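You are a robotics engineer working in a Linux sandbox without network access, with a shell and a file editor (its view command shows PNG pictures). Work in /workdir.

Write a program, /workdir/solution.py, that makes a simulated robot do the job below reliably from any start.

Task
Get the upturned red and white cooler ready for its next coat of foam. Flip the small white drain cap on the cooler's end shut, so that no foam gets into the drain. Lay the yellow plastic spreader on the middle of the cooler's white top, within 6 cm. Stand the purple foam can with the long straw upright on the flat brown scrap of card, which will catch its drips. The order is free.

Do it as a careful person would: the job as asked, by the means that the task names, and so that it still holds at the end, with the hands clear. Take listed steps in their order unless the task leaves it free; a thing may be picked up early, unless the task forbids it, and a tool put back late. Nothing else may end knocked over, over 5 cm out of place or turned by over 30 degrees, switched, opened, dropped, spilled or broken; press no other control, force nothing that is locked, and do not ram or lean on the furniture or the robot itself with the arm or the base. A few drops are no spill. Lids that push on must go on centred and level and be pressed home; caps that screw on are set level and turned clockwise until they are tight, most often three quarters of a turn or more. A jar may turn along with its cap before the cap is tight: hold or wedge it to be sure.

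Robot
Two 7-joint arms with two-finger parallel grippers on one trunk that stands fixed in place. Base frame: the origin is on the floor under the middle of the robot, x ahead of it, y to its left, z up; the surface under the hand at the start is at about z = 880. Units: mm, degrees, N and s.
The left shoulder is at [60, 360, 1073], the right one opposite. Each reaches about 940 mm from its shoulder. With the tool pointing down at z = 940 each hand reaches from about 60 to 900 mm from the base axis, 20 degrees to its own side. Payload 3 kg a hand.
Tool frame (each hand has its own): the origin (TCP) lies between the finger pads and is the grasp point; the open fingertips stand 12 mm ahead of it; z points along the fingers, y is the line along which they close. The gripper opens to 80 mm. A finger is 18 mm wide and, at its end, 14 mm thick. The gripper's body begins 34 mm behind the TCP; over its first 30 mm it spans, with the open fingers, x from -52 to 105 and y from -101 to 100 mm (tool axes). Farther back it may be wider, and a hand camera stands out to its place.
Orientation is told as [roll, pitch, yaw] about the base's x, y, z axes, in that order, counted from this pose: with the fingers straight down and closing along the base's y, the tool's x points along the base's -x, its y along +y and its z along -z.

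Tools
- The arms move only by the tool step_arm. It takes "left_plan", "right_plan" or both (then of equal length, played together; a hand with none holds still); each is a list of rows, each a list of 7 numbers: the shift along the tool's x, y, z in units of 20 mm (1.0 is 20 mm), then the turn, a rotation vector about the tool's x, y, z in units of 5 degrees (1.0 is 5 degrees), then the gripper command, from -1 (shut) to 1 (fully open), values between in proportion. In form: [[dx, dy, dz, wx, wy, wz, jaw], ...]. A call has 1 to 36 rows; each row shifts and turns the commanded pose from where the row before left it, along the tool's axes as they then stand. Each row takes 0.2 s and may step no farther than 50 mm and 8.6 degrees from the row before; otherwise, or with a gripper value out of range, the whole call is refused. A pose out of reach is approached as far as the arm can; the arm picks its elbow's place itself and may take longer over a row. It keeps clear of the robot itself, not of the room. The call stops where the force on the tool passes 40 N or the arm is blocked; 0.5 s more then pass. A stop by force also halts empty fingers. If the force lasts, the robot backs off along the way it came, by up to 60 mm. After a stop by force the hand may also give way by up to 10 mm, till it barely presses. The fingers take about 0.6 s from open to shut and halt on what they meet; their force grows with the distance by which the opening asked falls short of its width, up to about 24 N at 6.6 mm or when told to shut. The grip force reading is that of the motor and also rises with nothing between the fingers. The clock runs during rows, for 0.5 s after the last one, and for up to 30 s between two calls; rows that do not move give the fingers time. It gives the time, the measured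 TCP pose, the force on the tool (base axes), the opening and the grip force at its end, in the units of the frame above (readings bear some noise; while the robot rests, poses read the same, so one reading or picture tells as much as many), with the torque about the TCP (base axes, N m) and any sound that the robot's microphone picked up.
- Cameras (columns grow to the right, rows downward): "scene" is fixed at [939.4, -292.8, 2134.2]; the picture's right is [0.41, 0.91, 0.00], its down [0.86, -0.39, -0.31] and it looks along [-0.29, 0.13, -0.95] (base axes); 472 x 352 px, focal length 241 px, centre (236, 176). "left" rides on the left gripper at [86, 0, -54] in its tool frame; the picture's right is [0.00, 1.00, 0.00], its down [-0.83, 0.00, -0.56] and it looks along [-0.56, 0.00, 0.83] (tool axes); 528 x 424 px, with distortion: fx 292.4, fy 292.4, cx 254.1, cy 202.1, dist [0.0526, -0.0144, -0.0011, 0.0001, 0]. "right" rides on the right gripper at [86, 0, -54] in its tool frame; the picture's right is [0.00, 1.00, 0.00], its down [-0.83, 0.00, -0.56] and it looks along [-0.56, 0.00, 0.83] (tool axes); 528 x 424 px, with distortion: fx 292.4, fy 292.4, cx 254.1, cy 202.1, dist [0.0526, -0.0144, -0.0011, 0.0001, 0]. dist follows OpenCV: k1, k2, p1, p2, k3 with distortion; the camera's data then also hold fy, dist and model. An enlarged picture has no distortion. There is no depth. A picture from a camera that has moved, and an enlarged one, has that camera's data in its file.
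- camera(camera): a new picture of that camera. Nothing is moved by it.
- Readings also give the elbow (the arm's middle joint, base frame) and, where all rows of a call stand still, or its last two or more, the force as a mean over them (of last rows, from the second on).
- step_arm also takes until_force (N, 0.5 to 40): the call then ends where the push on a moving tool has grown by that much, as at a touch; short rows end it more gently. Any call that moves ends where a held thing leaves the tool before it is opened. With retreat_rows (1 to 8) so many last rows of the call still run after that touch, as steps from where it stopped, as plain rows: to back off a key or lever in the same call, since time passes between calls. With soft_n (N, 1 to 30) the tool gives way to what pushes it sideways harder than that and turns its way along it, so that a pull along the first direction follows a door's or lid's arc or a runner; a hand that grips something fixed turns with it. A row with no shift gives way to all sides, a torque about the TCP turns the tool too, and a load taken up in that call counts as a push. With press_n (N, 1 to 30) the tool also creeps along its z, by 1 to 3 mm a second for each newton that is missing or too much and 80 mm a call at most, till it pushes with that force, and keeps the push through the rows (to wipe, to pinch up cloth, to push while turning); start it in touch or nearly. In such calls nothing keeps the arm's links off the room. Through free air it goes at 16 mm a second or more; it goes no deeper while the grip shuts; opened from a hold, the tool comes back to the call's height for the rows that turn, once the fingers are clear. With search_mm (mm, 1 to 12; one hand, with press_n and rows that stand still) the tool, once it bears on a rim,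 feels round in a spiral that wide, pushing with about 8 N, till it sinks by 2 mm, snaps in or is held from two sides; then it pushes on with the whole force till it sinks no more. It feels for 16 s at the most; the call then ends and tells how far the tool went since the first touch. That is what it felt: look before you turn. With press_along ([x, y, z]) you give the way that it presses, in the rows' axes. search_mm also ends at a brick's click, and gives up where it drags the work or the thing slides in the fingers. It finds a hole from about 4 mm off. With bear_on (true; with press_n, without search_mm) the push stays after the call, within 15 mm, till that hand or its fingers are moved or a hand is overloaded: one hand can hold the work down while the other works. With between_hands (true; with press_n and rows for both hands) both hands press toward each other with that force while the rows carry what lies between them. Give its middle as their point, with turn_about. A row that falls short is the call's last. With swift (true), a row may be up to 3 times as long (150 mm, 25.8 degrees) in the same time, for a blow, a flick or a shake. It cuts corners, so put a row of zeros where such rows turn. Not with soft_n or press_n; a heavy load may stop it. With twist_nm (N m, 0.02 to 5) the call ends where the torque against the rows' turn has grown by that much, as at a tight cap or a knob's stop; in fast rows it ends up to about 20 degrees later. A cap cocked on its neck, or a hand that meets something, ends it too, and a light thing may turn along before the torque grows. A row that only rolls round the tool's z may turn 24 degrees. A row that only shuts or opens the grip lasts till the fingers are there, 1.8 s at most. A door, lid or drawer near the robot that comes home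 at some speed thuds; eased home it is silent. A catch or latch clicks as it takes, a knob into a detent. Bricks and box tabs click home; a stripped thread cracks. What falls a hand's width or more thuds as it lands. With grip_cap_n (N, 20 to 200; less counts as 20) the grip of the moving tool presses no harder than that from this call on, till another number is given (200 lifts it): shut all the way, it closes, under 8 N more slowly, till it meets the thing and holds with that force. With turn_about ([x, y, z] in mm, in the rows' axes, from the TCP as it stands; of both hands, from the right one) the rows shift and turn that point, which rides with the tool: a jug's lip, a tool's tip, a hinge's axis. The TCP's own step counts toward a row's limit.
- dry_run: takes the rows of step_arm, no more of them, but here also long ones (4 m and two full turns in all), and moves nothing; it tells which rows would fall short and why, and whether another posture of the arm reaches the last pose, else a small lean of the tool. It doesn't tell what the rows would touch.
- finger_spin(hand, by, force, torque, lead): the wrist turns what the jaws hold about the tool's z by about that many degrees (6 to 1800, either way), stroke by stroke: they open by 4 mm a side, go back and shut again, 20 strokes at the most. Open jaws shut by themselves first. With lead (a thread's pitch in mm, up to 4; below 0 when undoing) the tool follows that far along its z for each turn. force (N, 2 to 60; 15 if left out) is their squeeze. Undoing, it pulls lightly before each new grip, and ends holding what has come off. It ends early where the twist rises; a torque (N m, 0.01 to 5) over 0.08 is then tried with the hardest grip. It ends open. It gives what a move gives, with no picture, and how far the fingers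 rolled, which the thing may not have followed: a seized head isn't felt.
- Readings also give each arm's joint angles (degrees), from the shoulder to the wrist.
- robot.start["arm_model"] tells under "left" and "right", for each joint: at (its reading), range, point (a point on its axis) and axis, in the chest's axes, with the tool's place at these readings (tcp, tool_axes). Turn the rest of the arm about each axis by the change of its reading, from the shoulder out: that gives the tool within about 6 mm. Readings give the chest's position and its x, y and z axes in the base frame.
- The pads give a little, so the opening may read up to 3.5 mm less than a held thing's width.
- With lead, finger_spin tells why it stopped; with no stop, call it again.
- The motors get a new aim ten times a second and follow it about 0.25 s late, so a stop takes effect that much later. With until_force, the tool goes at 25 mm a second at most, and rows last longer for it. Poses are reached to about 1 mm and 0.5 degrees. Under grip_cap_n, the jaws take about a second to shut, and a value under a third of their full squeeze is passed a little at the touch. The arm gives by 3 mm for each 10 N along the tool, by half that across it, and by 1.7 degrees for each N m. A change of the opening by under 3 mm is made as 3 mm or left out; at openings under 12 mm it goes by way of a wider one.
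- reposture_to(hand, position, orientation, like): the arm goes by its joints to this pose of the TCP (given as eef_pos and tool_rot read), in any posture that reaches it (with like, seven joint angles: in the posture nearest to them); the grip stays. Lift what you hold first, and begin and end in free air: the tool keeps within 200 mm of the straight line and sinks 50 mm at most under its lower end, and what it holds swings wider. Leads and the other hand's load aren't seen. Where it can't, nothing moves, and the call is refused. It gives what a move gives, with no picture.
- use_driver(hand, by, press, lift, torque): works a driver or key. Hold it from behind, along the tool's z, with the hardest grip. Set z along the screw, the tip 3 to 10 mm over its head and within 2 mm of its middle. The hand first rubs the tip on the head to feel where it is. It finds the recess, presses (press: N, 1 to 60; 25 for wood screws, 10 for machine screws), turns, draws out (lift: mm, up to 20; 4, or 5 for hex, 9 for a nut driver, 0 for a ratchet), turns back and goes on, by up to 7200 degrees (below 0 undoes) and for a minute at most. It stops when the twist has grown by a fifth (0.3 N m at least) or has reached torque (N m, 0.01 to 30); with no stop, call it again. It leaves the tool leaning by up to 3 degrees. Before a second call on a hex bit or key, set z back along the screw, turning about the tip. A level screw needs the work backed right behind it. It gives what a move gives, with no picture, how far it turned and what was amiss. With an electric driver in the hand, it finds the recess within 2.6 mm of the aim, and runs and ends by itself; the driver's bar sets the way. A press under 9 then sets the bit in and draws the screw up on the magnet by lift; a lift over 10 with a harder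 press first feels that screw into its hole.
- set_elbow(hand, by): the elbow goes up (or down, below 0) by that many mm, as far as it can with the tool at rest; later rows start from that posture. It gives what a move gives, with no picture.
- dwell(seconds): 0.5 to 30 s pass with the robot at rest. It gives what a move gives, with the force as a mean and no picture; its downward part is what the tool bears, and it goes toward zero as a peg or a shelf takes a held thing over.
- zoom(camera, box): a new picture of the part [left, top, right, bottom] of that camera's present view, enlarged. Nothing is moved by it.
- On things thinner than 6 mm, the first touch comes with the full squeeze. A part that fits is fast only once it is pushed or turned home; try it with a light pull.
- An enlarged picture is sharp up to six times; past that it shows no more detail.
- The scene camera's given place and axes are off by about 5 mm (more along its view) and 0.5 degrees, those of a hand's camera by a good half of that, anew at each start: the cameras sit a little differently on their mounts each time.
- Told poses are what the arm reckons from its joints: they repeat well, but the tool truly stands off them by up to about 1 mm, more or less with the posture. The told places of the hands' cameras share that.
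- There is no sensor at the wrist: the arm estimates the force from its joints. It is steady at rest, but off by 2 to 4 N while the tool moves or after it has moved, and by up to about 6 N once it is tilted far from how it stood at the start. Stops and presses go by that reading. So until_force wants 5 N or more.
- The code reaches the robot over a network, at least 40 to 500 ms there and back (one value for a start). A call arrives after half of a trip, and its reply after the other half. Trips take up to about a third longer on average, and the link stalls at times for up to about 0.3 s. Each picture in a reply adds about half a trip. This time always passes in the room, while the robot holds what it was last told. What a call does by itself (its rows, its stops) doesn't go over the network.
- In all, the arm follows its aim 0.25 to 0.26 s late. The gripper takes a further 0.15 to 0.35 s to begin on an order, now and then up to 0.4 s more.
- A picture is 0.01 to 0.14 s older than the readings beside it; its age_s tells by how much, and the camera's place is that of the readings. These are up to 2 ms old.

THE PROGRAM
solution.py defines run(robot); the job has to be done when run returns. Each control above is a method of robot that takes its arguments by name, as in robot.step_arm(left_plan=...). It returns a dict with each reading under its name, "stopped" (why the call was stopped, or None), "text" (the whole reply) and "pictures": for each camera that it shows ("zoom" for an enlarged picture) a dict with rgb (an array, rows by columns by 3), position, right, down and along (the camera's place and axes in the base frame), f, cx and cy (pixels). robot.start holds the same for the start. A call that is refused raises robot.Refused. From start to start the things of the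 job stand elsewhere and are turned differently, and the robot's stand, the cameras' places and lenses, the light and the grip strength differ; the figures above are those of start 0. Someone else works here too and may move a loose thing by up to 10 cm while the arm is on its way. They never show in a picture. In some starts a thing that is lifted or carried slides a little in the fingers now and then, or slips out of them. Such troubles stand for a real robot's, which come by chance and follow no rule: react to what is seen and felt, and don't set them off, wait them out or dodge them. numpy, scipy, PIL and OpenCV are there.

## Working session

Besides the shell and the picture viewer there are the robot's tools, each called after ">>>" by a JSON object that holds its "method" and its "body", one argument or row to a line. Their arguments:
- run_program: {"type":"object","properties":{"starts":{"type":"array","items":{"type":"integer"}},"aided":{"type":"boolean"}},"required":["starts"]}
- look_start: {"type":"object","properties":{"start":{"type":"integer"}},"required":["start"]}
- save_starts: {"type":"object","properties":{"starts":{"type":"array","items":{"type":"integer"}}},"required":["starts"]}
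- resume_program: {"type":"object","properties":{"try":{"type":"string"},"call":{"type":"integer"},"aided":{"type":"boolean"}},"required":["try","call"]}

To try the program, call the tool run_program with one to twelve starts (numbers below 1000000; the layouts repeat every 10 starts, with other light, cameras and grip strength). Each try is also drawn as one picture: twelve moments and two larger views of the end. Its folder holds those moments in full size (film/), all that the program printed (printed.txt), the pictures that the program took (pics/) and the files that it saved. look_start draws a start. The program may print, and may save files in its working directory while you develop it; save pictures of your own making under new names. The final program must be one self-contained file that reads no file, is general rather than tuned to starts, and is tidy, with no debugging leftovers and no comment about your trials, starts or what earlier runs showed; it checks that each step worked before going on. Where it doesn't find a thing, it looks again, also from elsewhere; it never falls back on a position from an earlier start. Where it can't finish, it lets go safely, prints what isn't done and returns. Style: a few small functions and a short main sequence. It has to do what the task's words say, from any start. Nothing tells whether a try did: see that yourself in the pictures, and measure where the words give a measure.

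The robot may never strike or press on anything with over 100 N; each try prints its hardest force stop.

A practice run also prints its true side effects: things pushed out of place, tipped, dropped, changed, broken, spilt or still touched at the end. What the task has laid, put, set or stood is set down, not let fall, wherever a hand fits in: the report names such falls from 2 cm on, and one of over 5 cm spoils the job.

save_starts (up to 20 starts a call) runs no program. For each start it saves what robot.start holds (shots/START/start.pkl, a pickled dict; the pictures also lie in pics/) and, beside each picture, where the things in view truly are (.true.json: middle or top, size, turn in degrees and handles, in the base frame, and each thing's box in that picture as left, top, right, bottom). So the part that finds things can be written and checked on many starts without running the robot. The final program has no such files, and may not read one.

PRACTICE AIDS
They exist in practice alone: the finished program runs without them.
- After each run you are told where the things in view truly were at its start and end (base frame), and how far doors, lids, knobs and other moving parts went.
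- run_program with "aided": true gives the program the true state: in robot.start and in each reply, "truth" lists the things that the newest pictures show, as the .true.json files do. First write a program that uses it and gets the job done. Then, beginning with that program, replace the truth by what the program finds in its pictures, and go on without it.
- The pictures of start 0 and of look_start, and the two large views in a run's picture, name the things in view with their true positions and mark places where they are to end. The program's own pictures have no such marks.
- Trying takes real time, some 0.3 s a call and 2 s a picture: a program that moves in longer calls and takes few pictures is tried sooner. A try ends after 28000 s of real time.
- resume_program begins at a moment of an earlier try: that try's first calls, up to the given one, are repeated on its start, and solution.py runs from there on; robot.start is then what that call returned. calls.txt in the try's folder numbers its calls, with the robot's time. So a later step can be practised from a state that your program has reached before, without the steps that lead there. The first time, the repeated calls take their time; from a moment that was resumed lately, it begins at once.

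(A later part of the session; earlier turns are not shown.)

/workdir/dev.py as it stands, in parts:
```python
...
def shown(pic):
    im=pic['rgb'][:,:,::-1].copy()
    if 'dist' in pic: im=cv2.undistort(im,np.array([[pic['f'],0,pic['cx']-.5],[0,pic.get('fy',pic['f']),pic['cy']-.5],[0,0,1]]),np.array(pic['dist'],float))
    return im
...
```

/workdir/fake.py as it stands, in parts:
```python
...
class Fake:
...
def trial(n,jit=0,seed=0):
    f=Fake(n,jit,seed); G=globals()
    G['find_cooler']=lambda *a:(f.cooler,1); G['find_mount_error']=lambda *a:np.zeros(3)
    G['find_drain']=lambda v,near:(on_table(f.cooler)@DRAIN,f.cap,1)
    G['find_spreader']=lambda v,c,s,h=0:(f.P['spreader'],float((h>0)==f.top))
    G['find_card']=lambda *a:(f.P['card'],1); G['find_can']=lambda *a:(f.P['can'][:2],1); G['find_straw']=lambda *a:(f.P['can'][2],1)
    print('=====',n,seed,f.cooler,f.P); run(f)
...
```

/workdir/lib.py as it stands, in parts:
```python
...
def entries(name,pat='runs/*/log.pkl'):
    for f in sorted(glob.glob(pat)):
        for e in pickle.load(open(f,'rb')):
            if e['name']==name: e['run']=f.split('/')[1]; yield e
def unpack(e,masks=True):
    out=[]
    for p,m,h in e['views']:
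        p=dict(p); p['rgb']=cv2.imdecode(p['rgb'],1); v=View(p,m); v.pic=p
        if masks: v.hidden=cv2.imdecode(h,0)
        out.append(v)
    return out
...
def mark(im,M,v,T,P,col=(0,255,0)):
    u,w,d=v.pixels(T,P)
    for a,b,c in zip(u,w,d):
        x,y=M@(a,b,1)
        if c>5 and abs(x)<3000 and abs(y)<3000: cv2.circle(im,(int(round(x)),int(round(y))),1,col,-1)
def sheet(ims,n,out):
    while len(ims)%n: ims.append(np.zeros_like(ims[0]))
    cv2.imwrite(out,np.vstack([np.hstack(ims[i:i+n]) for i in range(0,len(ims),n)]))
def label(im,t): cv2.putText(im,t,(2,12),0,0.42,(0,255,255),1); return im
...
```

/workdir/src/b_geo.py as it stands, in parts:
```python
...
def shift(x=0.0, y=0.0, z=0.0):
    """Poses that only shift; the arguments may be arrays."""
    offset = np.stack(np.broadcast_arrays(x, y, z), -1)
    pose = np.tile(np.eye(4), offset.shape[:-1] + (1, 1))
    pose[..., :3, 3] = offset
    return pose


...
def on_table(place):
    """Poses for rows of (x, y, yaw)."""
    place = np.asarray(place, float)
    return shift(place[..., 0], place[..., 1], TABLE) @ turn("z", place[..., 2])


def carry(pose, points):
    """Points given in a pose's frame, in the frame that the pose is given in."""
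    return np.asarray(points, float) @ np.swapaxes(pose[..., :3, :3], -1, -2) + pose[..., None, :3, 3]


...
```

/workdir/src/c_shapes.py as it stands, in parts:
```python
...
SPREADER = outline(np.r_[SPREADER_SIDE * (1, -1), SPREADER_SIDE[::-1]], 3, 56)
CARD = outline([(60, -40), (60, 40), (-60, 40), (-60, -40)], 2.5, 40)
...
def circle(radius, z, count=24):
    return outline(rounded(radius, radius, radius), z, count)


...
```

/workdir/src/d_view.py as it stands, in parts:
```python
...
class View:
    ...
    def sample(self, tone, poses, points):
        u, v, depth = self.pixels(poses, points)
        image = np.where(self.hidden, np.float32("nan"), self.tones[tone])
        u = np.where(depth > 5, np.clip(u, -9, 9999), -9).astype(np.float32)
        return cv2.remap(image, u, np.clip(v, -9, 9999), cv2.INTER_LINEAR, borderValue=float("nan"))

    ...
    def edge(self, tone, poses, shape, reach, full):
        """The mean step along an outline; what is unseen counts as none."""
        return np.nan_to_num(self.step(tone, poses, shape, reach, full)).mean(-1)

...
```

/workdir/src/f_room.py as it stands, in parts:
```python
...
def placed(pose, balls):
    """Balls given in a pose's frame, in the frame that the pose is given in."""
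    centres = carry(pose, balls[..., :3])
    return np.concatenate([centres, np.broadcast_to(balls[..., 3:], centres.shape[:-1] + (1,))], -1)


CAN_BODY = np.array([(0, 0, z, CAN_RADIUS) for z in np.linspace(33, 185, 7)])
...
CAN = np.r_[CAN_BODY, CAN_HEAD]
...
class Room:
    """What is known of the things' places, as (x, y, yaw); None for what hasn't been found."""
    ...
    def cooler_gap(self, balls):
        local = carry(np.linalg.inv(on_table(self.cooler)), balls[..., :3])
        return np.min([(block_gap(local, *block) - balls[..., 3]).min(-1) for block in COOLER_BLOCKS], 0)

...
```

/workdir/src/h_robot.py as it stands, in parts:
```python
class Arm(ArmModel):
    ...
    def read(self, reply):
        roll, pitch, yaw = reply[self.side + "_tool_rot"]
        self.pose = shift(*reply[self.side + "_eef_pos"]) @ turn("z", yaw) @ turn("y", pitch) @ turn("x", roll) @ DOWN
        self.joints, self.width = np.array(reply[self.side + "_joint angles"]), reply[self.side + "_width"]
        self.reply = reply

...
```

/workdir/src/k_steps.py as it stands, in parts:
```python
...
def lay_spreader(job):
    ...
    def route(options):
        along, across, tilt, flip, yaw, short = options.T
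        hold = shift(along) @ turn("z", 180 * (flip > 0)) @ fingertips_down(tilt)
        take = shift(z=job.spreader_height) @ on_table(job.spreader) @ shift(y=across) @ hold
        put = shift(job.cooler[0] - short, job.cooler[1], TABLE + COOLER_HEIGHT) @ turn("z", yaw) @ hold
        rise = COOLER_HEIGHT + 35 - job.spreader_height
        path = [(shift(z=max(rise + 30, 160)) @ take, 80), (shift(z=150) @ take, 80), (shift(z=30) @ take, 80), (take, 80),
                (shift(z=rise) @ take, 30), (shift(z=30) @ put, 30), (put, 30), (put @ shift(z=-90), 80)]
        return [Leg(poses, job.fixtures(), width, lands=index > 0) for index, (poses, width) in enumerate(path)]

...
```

View /workdir/view/a.png

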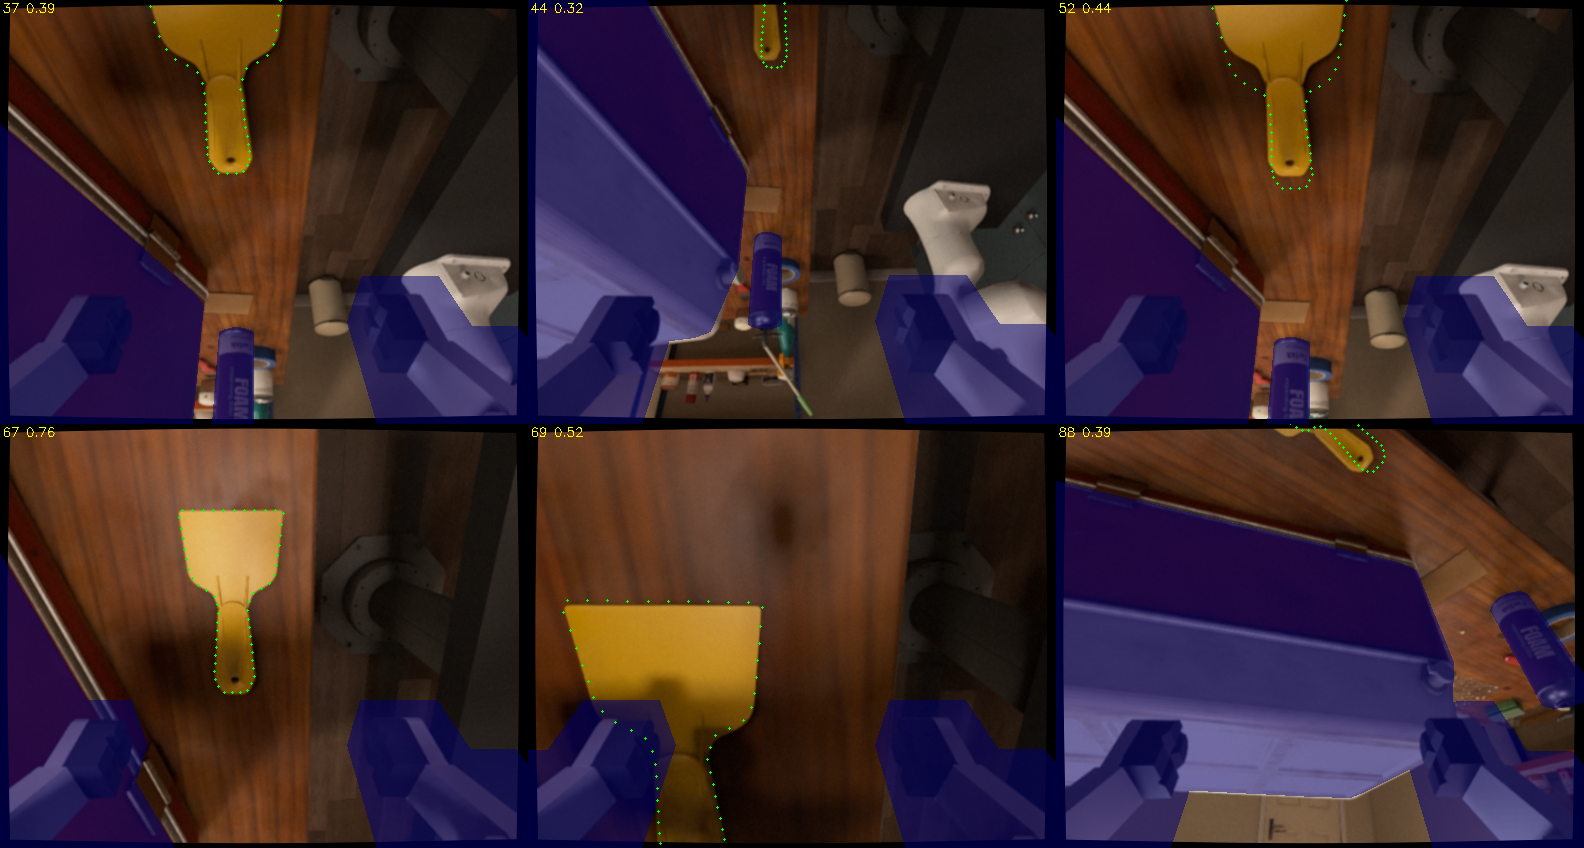

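```bash
cd /workdir
python - <<'E'
import re
p='src/k_steps.py'; s=open(p).read()
old='''        path = [(shift(z=max(rise + 30, 160)) @ take, 80), (shift(z=150) @ take, 80), (shift(z=30) @ take, 80), (take, 80),
                (shift(z=rise) @ take, 30), (shift(z=30) @ put, 30), (put, 30), (put @ shift(z=-90), 80)]
'''
new='''        path = [(shift(z=max(rise + 30, 160)) @ take, 80), (take @ shift(z=-150), 80), (shift(z=30) @ take, 80),
                (take, 80), (shift(z=rise) @ take, 30), (shift(z=30) @ put, 30), (put, 30), (put @ shift(z=-90), 80)]
'''
assert old in s; open(p,'w').write(s.replace(old,new))
E
for s in 113 115 116; do echo == $s; grep -E "find_|plan|TROUBLE|REFUSED" runs/011_start$s/log.txt | cut -c1-150 | sed 's/err None//' ; done
```

```text
== 113
[  0    0.0] find_cooler 3 [767.5  29.4  15.9] fit 0.18  1.1s
[  0    0.0] find_cooler 2 [768.3  28.4  15.7] fit 0.19  0.3s
[  0    0.0] plan Job.park left [[-64.1  42.1 649.3 -16.4]] [ 50.5 -51.  -50.3  87.7 -24.3 125.8 -54.1] room [30.] 1.9s
[  2    5.3] plan Job.look_at right [[ 32.9  45.  497.5 -12. ]] [ 48.1  13.6  31.9  77.5 -19.9  88.   37.1] room [30.] 1.6s
[  5    7.8] find_can 2 [451.1 401.5] fit 0.61  0.7s
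[  5    7.8] find_straw 2 -107.0 fit 1.13  0.1s
[  5    7.8] plan Job.look_at right [[ 14.8  29.  189.8  54.2]] [-38.2  -9.5  90.6 117.6  26.9  17.1  58.1] room [30.] 2.2s
[  8   14.3] plan Job.look_at right [[ 20.3  80.3 205.2  87.4]] [-90.7 -27.2 117.7  79.   57.6  76.8  88.3] room [28.3] 2.4s
[ 11   19.0] find_drain [ 523.4  227.  1131.8] 132 fit 0.62 
[ 11   19.0] plan shut_cap right [[58.9 20. ]] [ 39.    8.6  20.8 106.2 -70.8  23.3  79.3] room [5.3] 4.0s
[ 21   55.9] plan Job.look_at right [[ 12.2  29.2 197.7  49.3]] [ 33.9  -0.4  20.  116.2  -6.4  20.7  82. ] room [30.] 1.2s
[ 24   60.3] plan Job.look_at right [[  1.5  81.6 204.   56.4]] [-99.5 -51.   95.5  57.4  85.2 105.6  81.3] room [30.] 0.8s
[ 28   68.0] find_drain [ 522.8  227.3 1131.9] 0 fit 0.54 
[ 30   68.0] find_spreader 2 [ 547.8 -160.3  -72.1] fit 0.03  1.5s
[ 32   68.0] find_spreader 2 [ 473.  -141.2  -45.1] fit 0.33  1.0s
[ 32   68.0] plan Job.look_at right [[ 37.1  51.9 487.6  36.2]] [-14.8 -48.1  12.8 130.3  30.5 102.9  -8.9] room [30.] 1.2s
[ 36   77.8] find_spreader 2 [ 557.3 -176.1  -76.7] fit 0.06  0.8s
[ 38   77.8] find_spreader 2 [ 471.3 -144.1  -46.6] fit 0.57  0.9s
[ 38   77.8] plan lay_spreader right [[-8.6  2.8 21.1  0.1 30.9 24.1]] [ 69.8 -21.1 -25.5 110.4 -30.   89.8 -87.1] room [9.2] 7.2s
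[ 42   92.7] find_spreader 1 [ 475.6 -144.1  -47. ] fit 0.82  0.1s
[ 44   95.0] find_spreader 1 [ 474.3 -144.3  -46.3] fit 0.99  0.1s
[ 56  122.3] find_spreader 2 [735.9  24.9  31. ] fit 1.00  0.4s
[ 56  122.3] plan Job.look_at right [[ 31.9  46.2 475.3 109.2]] [  44.2   -8.3   18.7  128.9  -64.9   -7.5 -163.6] room [30.] 0.8s
[ 60  128.6] find_can 2 [450.6 403.7] fit 0.61  0.3s
[ 60  128.6] find_straw 2 -107.0 fit 1.21  0.0s
[ 62  128.6] find_card 2 [495.  221.6 -67.9] fit 0.55  1.6s
[ 62  128.6] plan stand_can right [[ 48.4 120.6 -25.7]] [  19.8   12.8   50.2   96.1  -60.    26.8 -121.2] room [1.6] 3.2s
[ 65  135.9] find_can 2 [451.5 405. ] fit 0.50  0.2s
[ 65  135.9] find_straw 2 -107.0 fit 1.45  0.0s
[ 68  140.1] find_can 1 [452.  403.8] fit 0.67  0.1s
[ 68  140.1] find_straw 2 -107.0 fit 0.48  0.0s
[ 71  142.5] find_can 1 [453.4 404.3] fit 0.61  0.2s
[ 71  142.5] find_straw 2 -108.0 fit 0.51  0.0s
[ 80  167.7] plan Job.look_at right [[  32.4   45.3  482.5 -129. ]] [ 12.9 -50.8  61.  140.  -31.6  42.1 -55.3] room [30.] 1.3s
[ 84  171.7] find_can 2 [498.2 226.8] fit 0.55  0.5s
[ 84  171.7] find_straw 2 -133.0 fit 1.65  0.1s
[ 86  171.7] find_card 2 [358.  320.   85.9] fit 0.24  2.0s
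[ 86  171.7] find_card 2 [497.6 221.2 -69.5] fit 0.22  0.4s
[ 88  171.7] find_spreader 2 [736.7  24.   33.9] fit 0.11  0.5s
[ 90  171.7] find_spreader 2 [578.1  15.  116.3] fit 0.12  1.0s
[ 90  171.7] plan Job.look_at right [[ 33.4  43.4 478.1 -93.5]] [ -9.4 -35.9  34.7 109.9 -14.3  52.8 -79.2] room [30.] 1.2s
[ 93  181.4] find_spreader 2 [739.8  24.9  30.4] fit 0.51  0.5s
== 115
[  0    0.0] find_cooler 3 [ 620.7 -114.2   16.2] fit 0.16  1.2s
[  0    0.0] find_cooler 2 [ 621.9 -116.2   16. ] fit 0.19  0.2s
[  0    0.0] plan Job.park left [[-63.7  41.7 652.8 -18.5]] [ 19.1 -52.  -41.4  96.8 -18.3 131.2 -69.2] room [29.9] 1.8s
[  2    5.8] plan Job.look_at right [[ 27.7  44.6 504.1  -4.1]] [ 64.7   9.1  27.5  81.9 -15.3  87.3  61.3] room [30.] 1.6s
[  5    8.4] find_can 2 [385.6 351.8] fit 0.67  0.9s
[  5    8.4] find_straw 2 -23.0 fit 1.63  0.1s
[  5    8.4] plan Job.look_at right [[ 13.4  30.6 191.4 -52.1]] [ 66.7  -5.4  10.7 110.9 -41.5  87.9  32.9] room [30.] 2.3s
[  7   12.5] plan Job.look_at right [[  13.6   79.9  200.2 -104.5]] [ 36.7  10.7  40.2  86.1 -38.4 107.6 -41.9] room [30.] 2.6s
[ 10   17.6] find_drain [ 373.1   78.1 1130.6] 128 fit 0.61 
[ 10   17.6] plan shut_cap right [[51.9  4.2]] [  1.1 -53.1  61.9 139.3  18.8  30.1  34.7] room [26.8] 3.6s
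[ 19   51.0] plan Job.look_at right [[ 14.   30.  188.7  27.3]] [ 15.1 -40.6  37.9 138.9  26.9  44.4  43.6] room [30.] 1.4s
[ 21   53.6] plan Job.look_at right [[ 16.8  80.6 205.1  67.8]] [ 40.2 -15.3   0.8 115.6  32.2  72.9  81.5] room [30.] 2.1s
[ 23   57.0] find_drain [ 375.7   78.8 1131. ] 0 fit 0.60 
[ 25   57.0] find_spreader 2 [487.3 192.3  48.1] fit 0.02  1.5s
[ 27   57.0] find_spreader 2 [ 345.5 -124.2  -51.7] fit 0.35  2.0s
[ 27   57.0] plan Job.look_at right [[ 40.2  52.4 522.5  72.7]] [-51.3 -50.8  -6.3 130.   20.8 134.9 -22.1] room [30.] 1.4s
[ 32   67.4] find_spreader 2 [487.3 192.3  47.5] fit 0.02  1.2s
[ 34   67.4] find_spreader 2 [ 341.7 -139.8  -53.9] fit 0.70  1.7s
[ 34   67.4] plan lay_spreader right [[ -5.5 -13.3  28.7   0.2  33.9  12.3]] [  6.4 -43.5  31.9 125.   -7.3  91.3 -95.2] room [12.5] 8.6s
[ 38   82.4] find_spreader 1 [ 341.  -127.9  -53.4] fit 0.76  0.1s
[ 40   83.9] find_spreader 1 [ 340.8 -127.4  -53.5] fit 0.79  0.2s
[ 42   86.4] find_spreader 1 [ 340.6 -129.   -53.2] fit 0.98  0.1s
[ 53  111.7] find_spreader 2 [ 609.3 -114.7   37.9] fit 0.99  0.5s
[ 53  111.7] plan Job.look_at right [[ 18.7  49.7 530.2 112.9]] [  63.5  -18.1   20.3  127.2  -56.6   24.8 -149.1] room [30.] 1.1s
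[ 57  118.1] find_can 2 [384.9 351.6] fit 0.53  0.6s
[ 57  118.1] find_straw 2 -23.0 fit 1.20  0.1s
[ 59  118.1] find_card 2 [381.5 227.3 -33.3] fit 0.44  2.4s
[ 59  118.1] plan stand_can right [[ 41.1  85.9 -24.4]] [  29.9    3.6   42.1  102.1  -59.4   32.7 -110.8] room [14.6] 2.0s
[ 62  125.7] find_can 2 [385.3 351.3] fit 0.51  0.3s
[ 62  125.7] find_straw 2 -23.0 fit 1.27  0.0s
[ 65  130.6] find_can 1 [381.2 352.3] fit 0.59  0.2s
[ 65  130.6] find_straw 2 -22.0 fit 0.78  0.0s
[ 68  133.4] find_can 1 [381.  351.1] fit 0.59  0.1s
[ 68  133.4] find_straw 2 -21.0 fit 0.80  0.0s
[ 77  155.9] plan Job.look_at right [[ 40.6  44.8 489.6 -27.9]] [  6.4 -45.9  53.6 116.3  17.4  83.9  -9.2] room [30.] 1.1s
[ 81  160.8] find_can 2 [387.9 227.4] fit 0.53  0.4s
[ 81  160.8] find_straw 2 -50.0 fit 0.46  0.0s
[ 83  160.8] find_card 2 [386.7 231.6 -30.8] fit 0.33  2.0s
[ 85  160.8] find_spreader 2 [ 615.5 -116.8   40.6] fit 0.13  1.1s
[ 87  160.8] find_spreader 2 [ 571.5  205.3 -187.5] fit 0.05  1.1s
[ 87  160.8] plan Job.look_at right [[ 30.4  43.9 487.8 -20.4]] [-12.9 -30.8  20.5  84.2   5.7 108.  -37.2] room [30.] 1.2s
[ 90  169.7] find_spreader 2 [ 613.6 -113.    37.5] fit 0.59  0.6s
== 116
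[  0    0.0] find_cooler 3 [669.2 -64.8  15.9] fit 0.17  1.3s
[  0    0.0] find_cooler 2 [669.4 -65.   16.1] fit 0.20  0.3s
[  0    0.0] plan Job.park left [[-63.9  43.2 646.2 -11.9]] [ 25.1 -51.7 -39.7  97.7 -19.3 125.9 -68.1] room [30.] 1.7s
[  2    5.3] plan Job.look_at right [[ 30.   45.1 491.6 -12.7]] [ 70.7  12.2  16.3  77.7 -16.6  90.4  46.7] room [30.] 1.9s
[  5    8.7] find_can 2 [389.2 378.9] fit 0.72  1.2s
[  5    8.7] find_straw 2 69.0 fit 1.15  0.1s
[  5    8.7] plan Job.look_at right [[ 13.4  30.3 190.4 -31.5]] [ 51.6   0.3  18.5 102.2 -34.6  78.9  41.6] room [30.] 1.9s
[  7   12.8] plan Job.look_at right [[  24.1   83.2  199.2 -104.3]] [ 19.9  50.8  95.   70.7 -83.7 131.2 -43.9] room [30.] 2.3s
[ 10   18.0] find_drain [ 422.6  127.6 1131.2] 128 fit 0.63 
[ 10   18.0] plan shut_cap right [[52.8  3.8]] [ -5.2 -33.5  65.1 129.5 -13.3  26.2  57.1] room [25.5] 3.2s
[ 20   52.6] plan Job.look_at right [[ 14.9  29.4 189.3  18.9]] [ 11.6 -23.8  41.9 126.    9.7  43.8  47.9] room [30.] 1.4s
[ 22   55.1] plan Job.look_at right [[ 20.7  80.  203.4  65.4]] [28.7 -0.6 12.3 98.9 31.7 77.4 77. ] room [29.7] 1.8s
[ 24   58.0] find_drain [ 425.1  128.4 1131.6] 0 fit 0.60 
[ 26   58.0] find_spreader 2 [ 438.9 -190.1  105.9] fit 0.03  0.7s
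[ 28   58.0] find_spreader 2 [ 381.3 -226.3  -35.6] fit 0.31  1.9s
[ 28   58.0] plan Job.look_at right [[  5.   48.7 475.6 -57.5]] [ 62.2 -51.2  16.1 136.8 -17.9 111.7  14.5] room [30.] 1.0s
[ 32   64.6] find_spreader 2 [ 461.4 -251.1  -66.2] fit 0.04  0.5s
[ 34   64.6] find_spreader 2 [ 378.9 -237.6  -37.4] fit 0.74  1.0s
[ 34   64.6] plan lay_spreader right [[ -4.8  10.2  15.   -0.3 -78.6  20.7]] [ 11.7 -30.5   2.3 118.   13.1 101.9  52.6] room [23.6] 7.3s
[ 38   78.2] find_spreader 1 [ 378.8 -236.4  -37.2] fit 0.57  0.1s
[ 40   80.2] find_spreader 1 [ 376.9 -237.1  -36.4] fit 0.63  0.1s
[ 51  105.4] find_spreader 2 [647.6 -65.5 -81.6] fit 1.00  0.6s
[ 51  105.4] plan Job.look_at right [[ 28.1  44.2 488.5   0. ]] [ 51.   10.4  36.5  83.9 -16.1  81.9  60.1] room [30.] 0.9s
[ 54  109.0] find_can 2 [389.5 378.9] fit 0.71  0.4s
[ 54  109.0] find_straw 2 70.0 fit 1.13  0.0s
[ 56  109.0] find_card 2 [388.9 217.4 -70.2] fit 0.61  1.6s
[ 56  109.0] plan stand_can right [[ 41.2  95.1 -22.9]] [  78.6    6.2   -7.5   98.2  -54.4   31.6 -113.2] room [4.8] 2.4s
[ 62  121.1] find_can 2 [389.7 379.2] fit 0.51  0.2s
[ 62  121.1] find_straw 2 67.0 fit 1.71  0.0s
[ 65  124.7] find_can 1 [384.2 377.7] fit 0.60  0.3s
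[ 65  124.7] find_straw 2 67.0 fit 1.00  0.0s
[ 68  127.1] find_can 1 [387.2 376.6] fit 0.69  0.2s
[ 68  127.1] find_straw 2 69.0 fit 1.00  0.0s
[ 77  149.9] plan Job.look_at right [[ 34.7  44.9 484.6 -54.6]] [ 13.6 -34.4  61.  113.1  -5.8  83.8  -7.5] room [30.] 1.0s
[ 81  154.7] find_can 2 [393.6 220.1] fit 0.71  0.3s
[ 81  154.7] find_straw 2 41.0 fit 0.75  0.0s
[ 83  154.7] find_card 2 [386.9 218.8 -72. ] fit 0.25  2.0s
[ 83  154.7] find_card 2 [387.1 218.9 -72. ] fit 0.25  0.1s
[ 85  154.7] find_spreader 2 [647.7 -51.3 -82.5] fit 0.14  0.7s
[ 87  154.7] find_spreader 2 [442.9  31.8 -81.7] fit 0.10  1.0s
[ 87  154.7] plan Job.look_at right [[ 28.9  44.1 469.8 -33.6]] [ -7.9 -24.8  29.   83.3  -4.1 100.2 -35.7] room [30.] 1.2s
[ 90  162.7] find_spreader 2 [649.1 -61.4 -84.2] fit 0.27  1.0s
[ 92  162.7] find_spreader 2 [623.4 256.9   8.6] fit 0.03  0.8s
[ 92  162.7] plan Job.look_at right [[  0.1  44.7 488.2 -90.6]] [-33.4 -36.8  64.4  79.1 -19.6 100.3 -51.6] room [30.] 1.3s
[ 95  168.2] find_spreader 2 [647.9 -61.8 -83.5] fit 0.63  0.7s
```

```bash
cd /workdir; export OMP_NUM_THREADS=1; (python fake.py 0 0 1 2 3 4 > f1.txt 2>&1 & python fake.py 0 5 6 7 8 9 > f2.txt 2>&1; wait); cat f1.txt f2.txt | grep -E "=====|plan (lay|stand|shut|draw)|TROUBLE|done" | cut -c1-170
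```

```text
===== 0 0 [ 820. -119.   16.] {'spreader': array([ 521., -327.,  120.]), 'can': array([629., 290., 188.]), 'card': array([530., 237., -81.])}
[ 10    0.0] plan shut_cap right [[51.7  2.4]] [-35.8 -39.8  78.7 123.9  29.4  19.9  14.7] room [24.3] 2.0s
[ 29    0.0] plan lay_spreader right [[  -6.4    8.2   24.4   -0.3 -145.9   11.8]] [ -18.9  -26.6   24.   118.1  -11.7   75.7 -114.3] room [5.4] 4.1s
[ 54    0.0] plan stand_can right [[ 26.5 129.1 -15.5]] [  15.5   13.7   44.8   92.4  -65.4   37.1 -111.4] room [8.4] 2.4s
All done.
===== 1 1 [ 720. -119.   16.] {'spreader': array([431., -86.,  96.]), 'can': array([415., 300.,  89.]), 'card': array([516., 319.,  89.])}
[ 90    0.0] plan shut_cap right [[52.4  8.3]] [-13.6 -44.4  67.2 135.4  30.7  19.6  14.6] room [24.7] 2.2s
[108    0.0] plan lay_spreader right [[-6.1 14.  40.2  0.4 89.2 19. ]] [ 23.8 -29.3  -1.3 126.4  39.5  73.9  98.3] room [1.3] 4.8s
[129    0.0] plan stand_can right [[24.6 95.9  1.2]] [ 87.3   0.8 -13.1 102.3 -61.2  48.6 -99.2] room [20.3] 2.9s
All done.
===== 2 2 [ 870. -168.   16.] {'spreader': array([ 610., -262.,  158.]), 'can': array([576., 295., 340.]), 'card': array([609., 161., -81.])}
[167    0.0] plan shut_cap right [[51.8  2.5]] [-40.7 -35.6  78.7 124.9  35.5  16.5   2.9] room [24.3] 2.1s
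[186    0.0] plan lay_spreader right NONE room None 1.1s
[186    0.0] plan lay_spreader right [[  -1.6   -9.2   29.8   -0.5 -143.8   19.6]] [ -18.9  -15.6   30.1  112.4  -10.1   56.5 -142.3] room [-4.7] 6.2s
[212    0.0] plan stand_can right [[ 31.6 109.6 -32.7]] [   8.4   11.3   52.5   96.6  -64.1   33.  -113.4] room [14.3] 3.6s
All done.
===== 3 3 [770.  31.  16.] {'spreader': array([ 474., -145.,  -46.]), 'can': array([451., 404., 253.]), 'card': array([491., 221., -67.])}
[251    0.0] plan shut_cap right [[59.7 20. ]] [-47.  -41.   98.7 109.9  44.7   9.8  -1. ] room [7.9] 2.1s
[272    0.0] plan lay_spreader right [[-4.8  2.4 23.   0.3 33.3 22.1]] [ 44.4 -18.8  -5.5 111.5 -24.8  85.6 -93.2] room [12.] 5.0s
[297    0.0] plan stand_can right [[ 35.9 103.   -7.7]] [  45.    17.1   30.1   85.2  -64.3   41.9 -110. ] room [2.8] 1.8s
All done.
===== 4 4 [ 770. -169.   16.] {'spreader': array([ 481., -207.,  -92.]), 'can': array([523., 316., 146.]), 'card': array([544., 155., 172.])}
[334    0.0] plan shut_cap right [[53.2  4.4]] [-20.5 -47.1  67.4 136.5  43.   19.3   2.6] room [24.2] 2.3s
[353    0.0] plan lay_spreader right [[  -6.1  -11.   -15.5    0.2 -142.6   13. ]] [ 39.3 -25.7 -18.8 116.    6.1  82.2 -66.7] room [14.5] 5.4s
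[376    0.0] plan stand_can right [[ 28.6 128.2 -30.2]] [  70.2    3.9   -6.3  100.1  -57.4   36.1 -108.4] room [19.1] 3.1s
All done.
===== 5 5 [ 620. -119.   16.] {'spreader': array([ 342., -131.,  -53.]), 'can': array([384., 352., 337.]), 'card': array([383., 233., 150.])}
[ 10    0.0] plan shut_cap right [[52.8  3. ]] [ 25.7 -31.3  41.3 138.  -33.5  33.9  73.2] room [24.2] 2.1s
[ 29    0.0] plan lay_spreader right [[-10.2 -13.1  29.6   0.2  -6.2  11. ]] [ 71.9 -32.7  -9.6 121.4 -32.2 103.7 -66.8] room [9.7] 4.7s
[ 51    0.0] plan stand_can right [[ 42.6  96.2 -24.4]] [  46.4    0.8   24.2  104.9  -56.3   29.5 -112.9] room [12.9] 2.2s
All done.
===== 6 6 [670. -69.  16.] {'spreader': array([ 378., -237.,  -37.]), 'can': array([388., 377.,  67.]), 'card': array([384., 217., 110.])}
[ 88    0.0] plan shut_cap right [[52.5  4.8]] [-11.8 -43.3  70.2 129.9  10.8  25.3  39.2] room [24.4] 2.0s
[106    0.0] plan lay_spreader right [[ -2.3   4.8  11.   -0.6 127.3  14.6]] [-23.5 -37.8  25.7 118.5  22.2 105.1  37.4] room [21.] 4.7s
[128    0.0] plan stand_can right [[ 36.2  80.  -26.2]] [  57.8   10.2   17.3   92.3  -60.6   40.5 -107.8] room [5.5] 2.7s
All done.
===== 7 7 [720. -18.  16.] {'spreader': array([ 421., -152.,   68.]), 'can': array([447., 487., 354.]), 'card': array([413., 277.,  -1.])}
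[166    0.0] plan shut_cap right [[52.1  7.8]] [-28.3 -34.5  82.9 118.8   3.8  22.6  40.4] room [24.7] 2.1s
[185    0.0] plan lay_spreader right [[ -5.9  -0.6 -12.   -0.2  30.4  17.8]] [-35.9 -45.4  38.3 119.4  37.9  94.1 -69.6] room [14.6] 4.4s
[210    0.0] plan stand_can right NONE room None 0.4s
[210    0.0] plan stand_can right [[ 44.1 136.1 -17.2]] [  33.5   31.2   54.2   75.6  -77.1   46.6 -114.7] room [10.3] 2.4s
All done.
===== 8 8 [ 770. -169.   16.] {'spreader': array([ 483., -311.,  173.]), 'can': array([456., 194.,   6.]), 'card': array([ 538.,  295., -175.])}
[249    0.0] plan shut_cap right [[52.7  5.2]] [-20.1 -46.5  66.9 136.5  43.4  19.6   1.3] room [24.4] 1.7s
[268    0.0] plan lay_spreader right [[ -6.2   1.3  11.9   0.9 -24.3  26.7]] [ 42.1 -16.3 -30.8 101.9  -4.3 103.4  19.6] room [23.7] 4.6s
[292    0.0] plan stand_can right [[ 40.4  93.9 -16.1]] [ 104.3  -24.8  -40.9  124.6  -72.5   31.5 -112.3] room [6.8] 2.6s
All done.
===== 9 9 [720. -18.  16.] {'spreader': array([ 409., -159., -107.]), 'can': array([492., 463., 325.]), 'card': array([434., 318., -40.])}
[328    0.0] plan shut_cap right [[53. 11.]] [-28.4 -37.9  82.8 120.2  16.2  19.7  28.8] room [24.8] 1.9s
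[346    0.0] plan lay_spreader right [[-0.5  7.4 14.4  0.6 20.4  8.7]] [-10.8 -23.8  34.7 107.3   1.9 101.5 -52.3] room [24.] 4.8s
[370    0.0] plan stand_can right [[ 39.   91.1 -11.8]] [  42.7   38.2   42.8   60.5  -73.2   48.1 -120.3] room [10.1] 2.1s
All done.
```

```bash
cd /workdir; cat > t30.py <<'E'
from lib import *
ims=[]
for run,ns in (('116',(85,90,95)),('113',(88,93)),('115',(90,))):
  for e in entries('find_spreader',f'runs/011_start{run}/log.pkl'):
    if e['n'] in ns:
        v=unpack(e)[0]; im=shown(v.pic).copy()
        im[v.hidden>0]=(im[v.hidden>0]*0.5+(60,0,0)).astype(np.uint8)
        T=shift(z=314)@on_table(e['out'][0])
        body = np.array([(-60, 8, 6), (-40, 0, 6), (-15, 0, 6), (10, 0, 4), (40, 22, 2), (40, -22, 2), (65, 25, 2),(65, -25, 2)])
        print(run,e['n'],v.edge('green',T[None],SPREADER,1.5,0.4),(100*v.sample('green',T[None],body)).round(),(100*v.sample('red',T[None],body)).round())
        mark(im,np.eye(3)[:2],v,T,SPREADER[0])
        ims.append(label(im,f"{e['n']} {e['out'][1]:.2f}"))
sheet(ims,3,'view/a.png')
E
python t30.py
```

```text
116 85 [0.] [[nan nan nan nan nan nan nan nan]] [[nan nan nan nan nan nan nan nan]]
116 90 [0.5] [[106. 122.  95.  40.  11.  21.  10.  19.]] [[22. 22. 19. 13.  2.  6.  2.  5.]]
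116 95 [0.6] [[62. 97. 72. 50. 67. 68. 86. 89.]] [[21. 20. 17. 12. 13. 16. 16. 17.]]
113 88 [0.] [[nan nan nan nan nan nan nan nan]] [[nan nan nan nan nan nan nan nan]]
113 93 [0.5] [[ 53. 100.  30.  60.  81.  56.  83.  59.]] [[ 6. 14. -0.  7.  8.  5.  8.  5.]]
115 90 [0.6] [[ 81. 121.  32.  64.  89.  62.  94.  69.]] [[14. 20.  6. 12. 14. 12. 14. 12.]]
```

View /workdir/view/a.png

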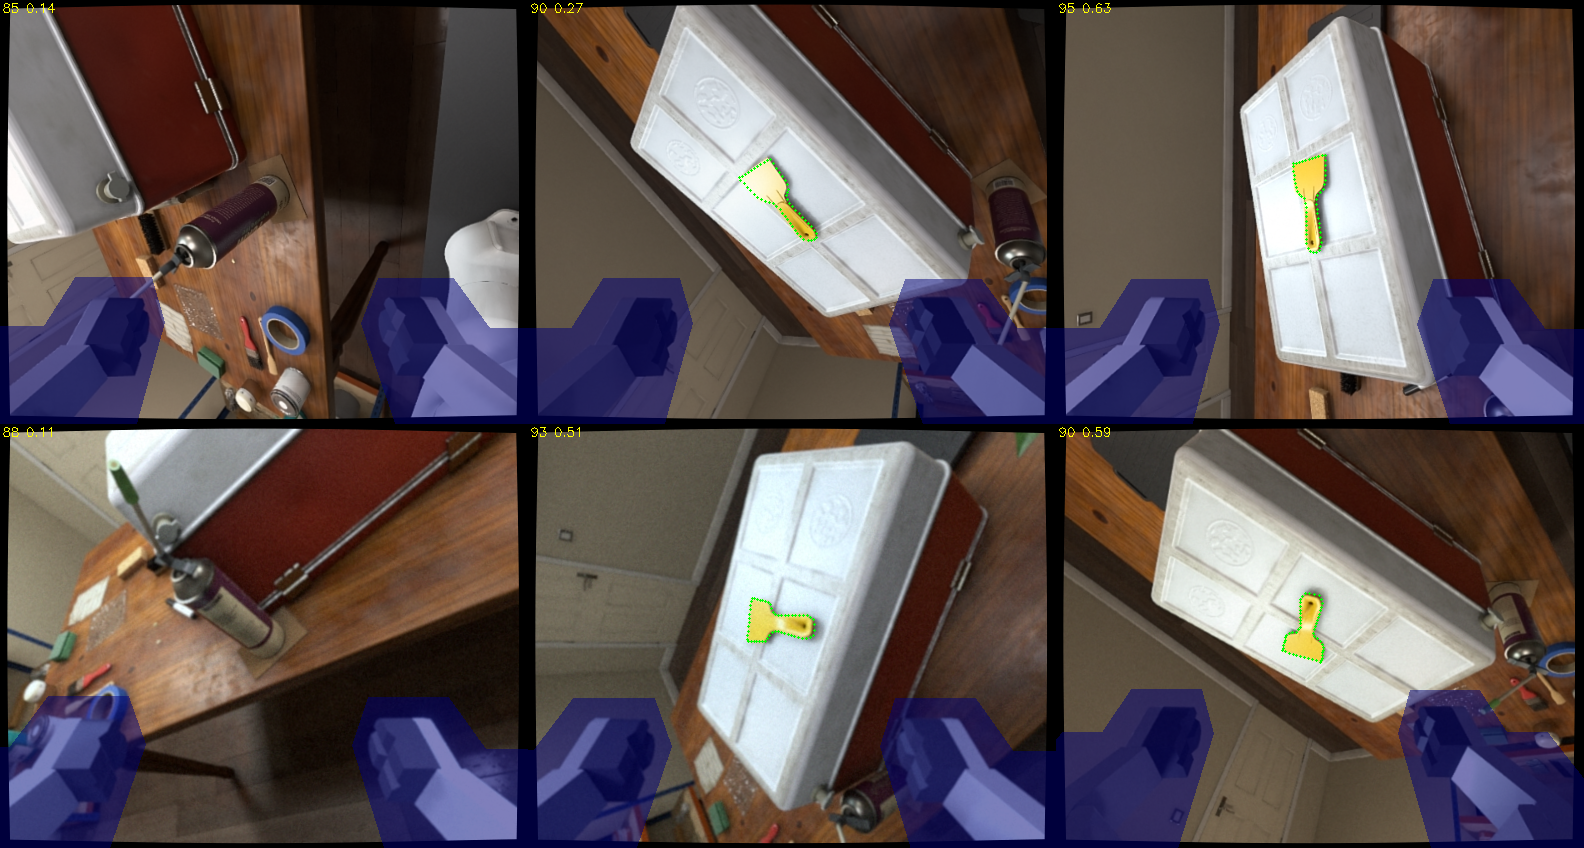

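```bash
cd /workdir; cat > fake2.py <<'E'
"""synthetic layouts from the ranges of the real ones"""
import fake
from fake import *
_init=Fake.__init__
def layout(seed):
    r=np.random.default_rng(seed); room=Room()
    room.cooler=np.r_[r.choice([620,670,720,770,820,870]),r.choice([-169,-119,-69,-19,31]),16.]
    while 1:
        u=lambda a,b,c,d:np.r_[room.cooler[:2]+(r.uniform(a,b),r.uniform(c,d)),r.uniform(-180,180)]
        P=dict(spreader=u(-320,-250,-230,50),can=u(-325,-185,350,515),card=u(-315,-195,185,475))
        pts=dict(spreader=carry(on_table(P['spreader']),SPREADER[0]),card=carry(on_table(P['card']),CARD[0]),can=carry(on_table(P['can']),circle(33,100)[0]))
        ok=all(v[:,0].min()>room.cooler[0]-360 and room.cooler_gap(np.c_[v,np.zeros(len(v))])>(4 if k!='can' else 35) for k,v in pts.items())
        if ok and 100<np.linalg.norm((P['can']-P['card'])[:2])<230 and room.cooler_gap(placed(on_table(P['card']),CAN_BODY))>10 and room.cooler_gap(placed(on_table(P['can']),CAN))>10: return room.cooler,P
def init(s,n,jit,seed): _init(s,n); s.cooler,s.P=layout(seed)
Fake.__init__=init
if __name__=='__main__':
    for a in range(int(sys.argv[1]),int(sys.argv[2])): trial(a%10,0,a); sys.stdout.flush()
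E
export OMP_NUM_THREADS=1; (timeout 3000 python fake2.py 0 30 > f1.txt 2>&1 & timeout 3000 python fake2.py 30 60 > f2.txt 2>&1; wait); cat f1.txt f2.txt | grep -E "=====|Not done|Nothing" | grep -B1 -E "Not done|Nothing" | cut -c1-200; cat f1.txt f2.txt | grep -c "All done"
```

```text
Still running in the background as job /tmp/bash_jobs.1000/dcc5dd294172 (pid 3672).
```

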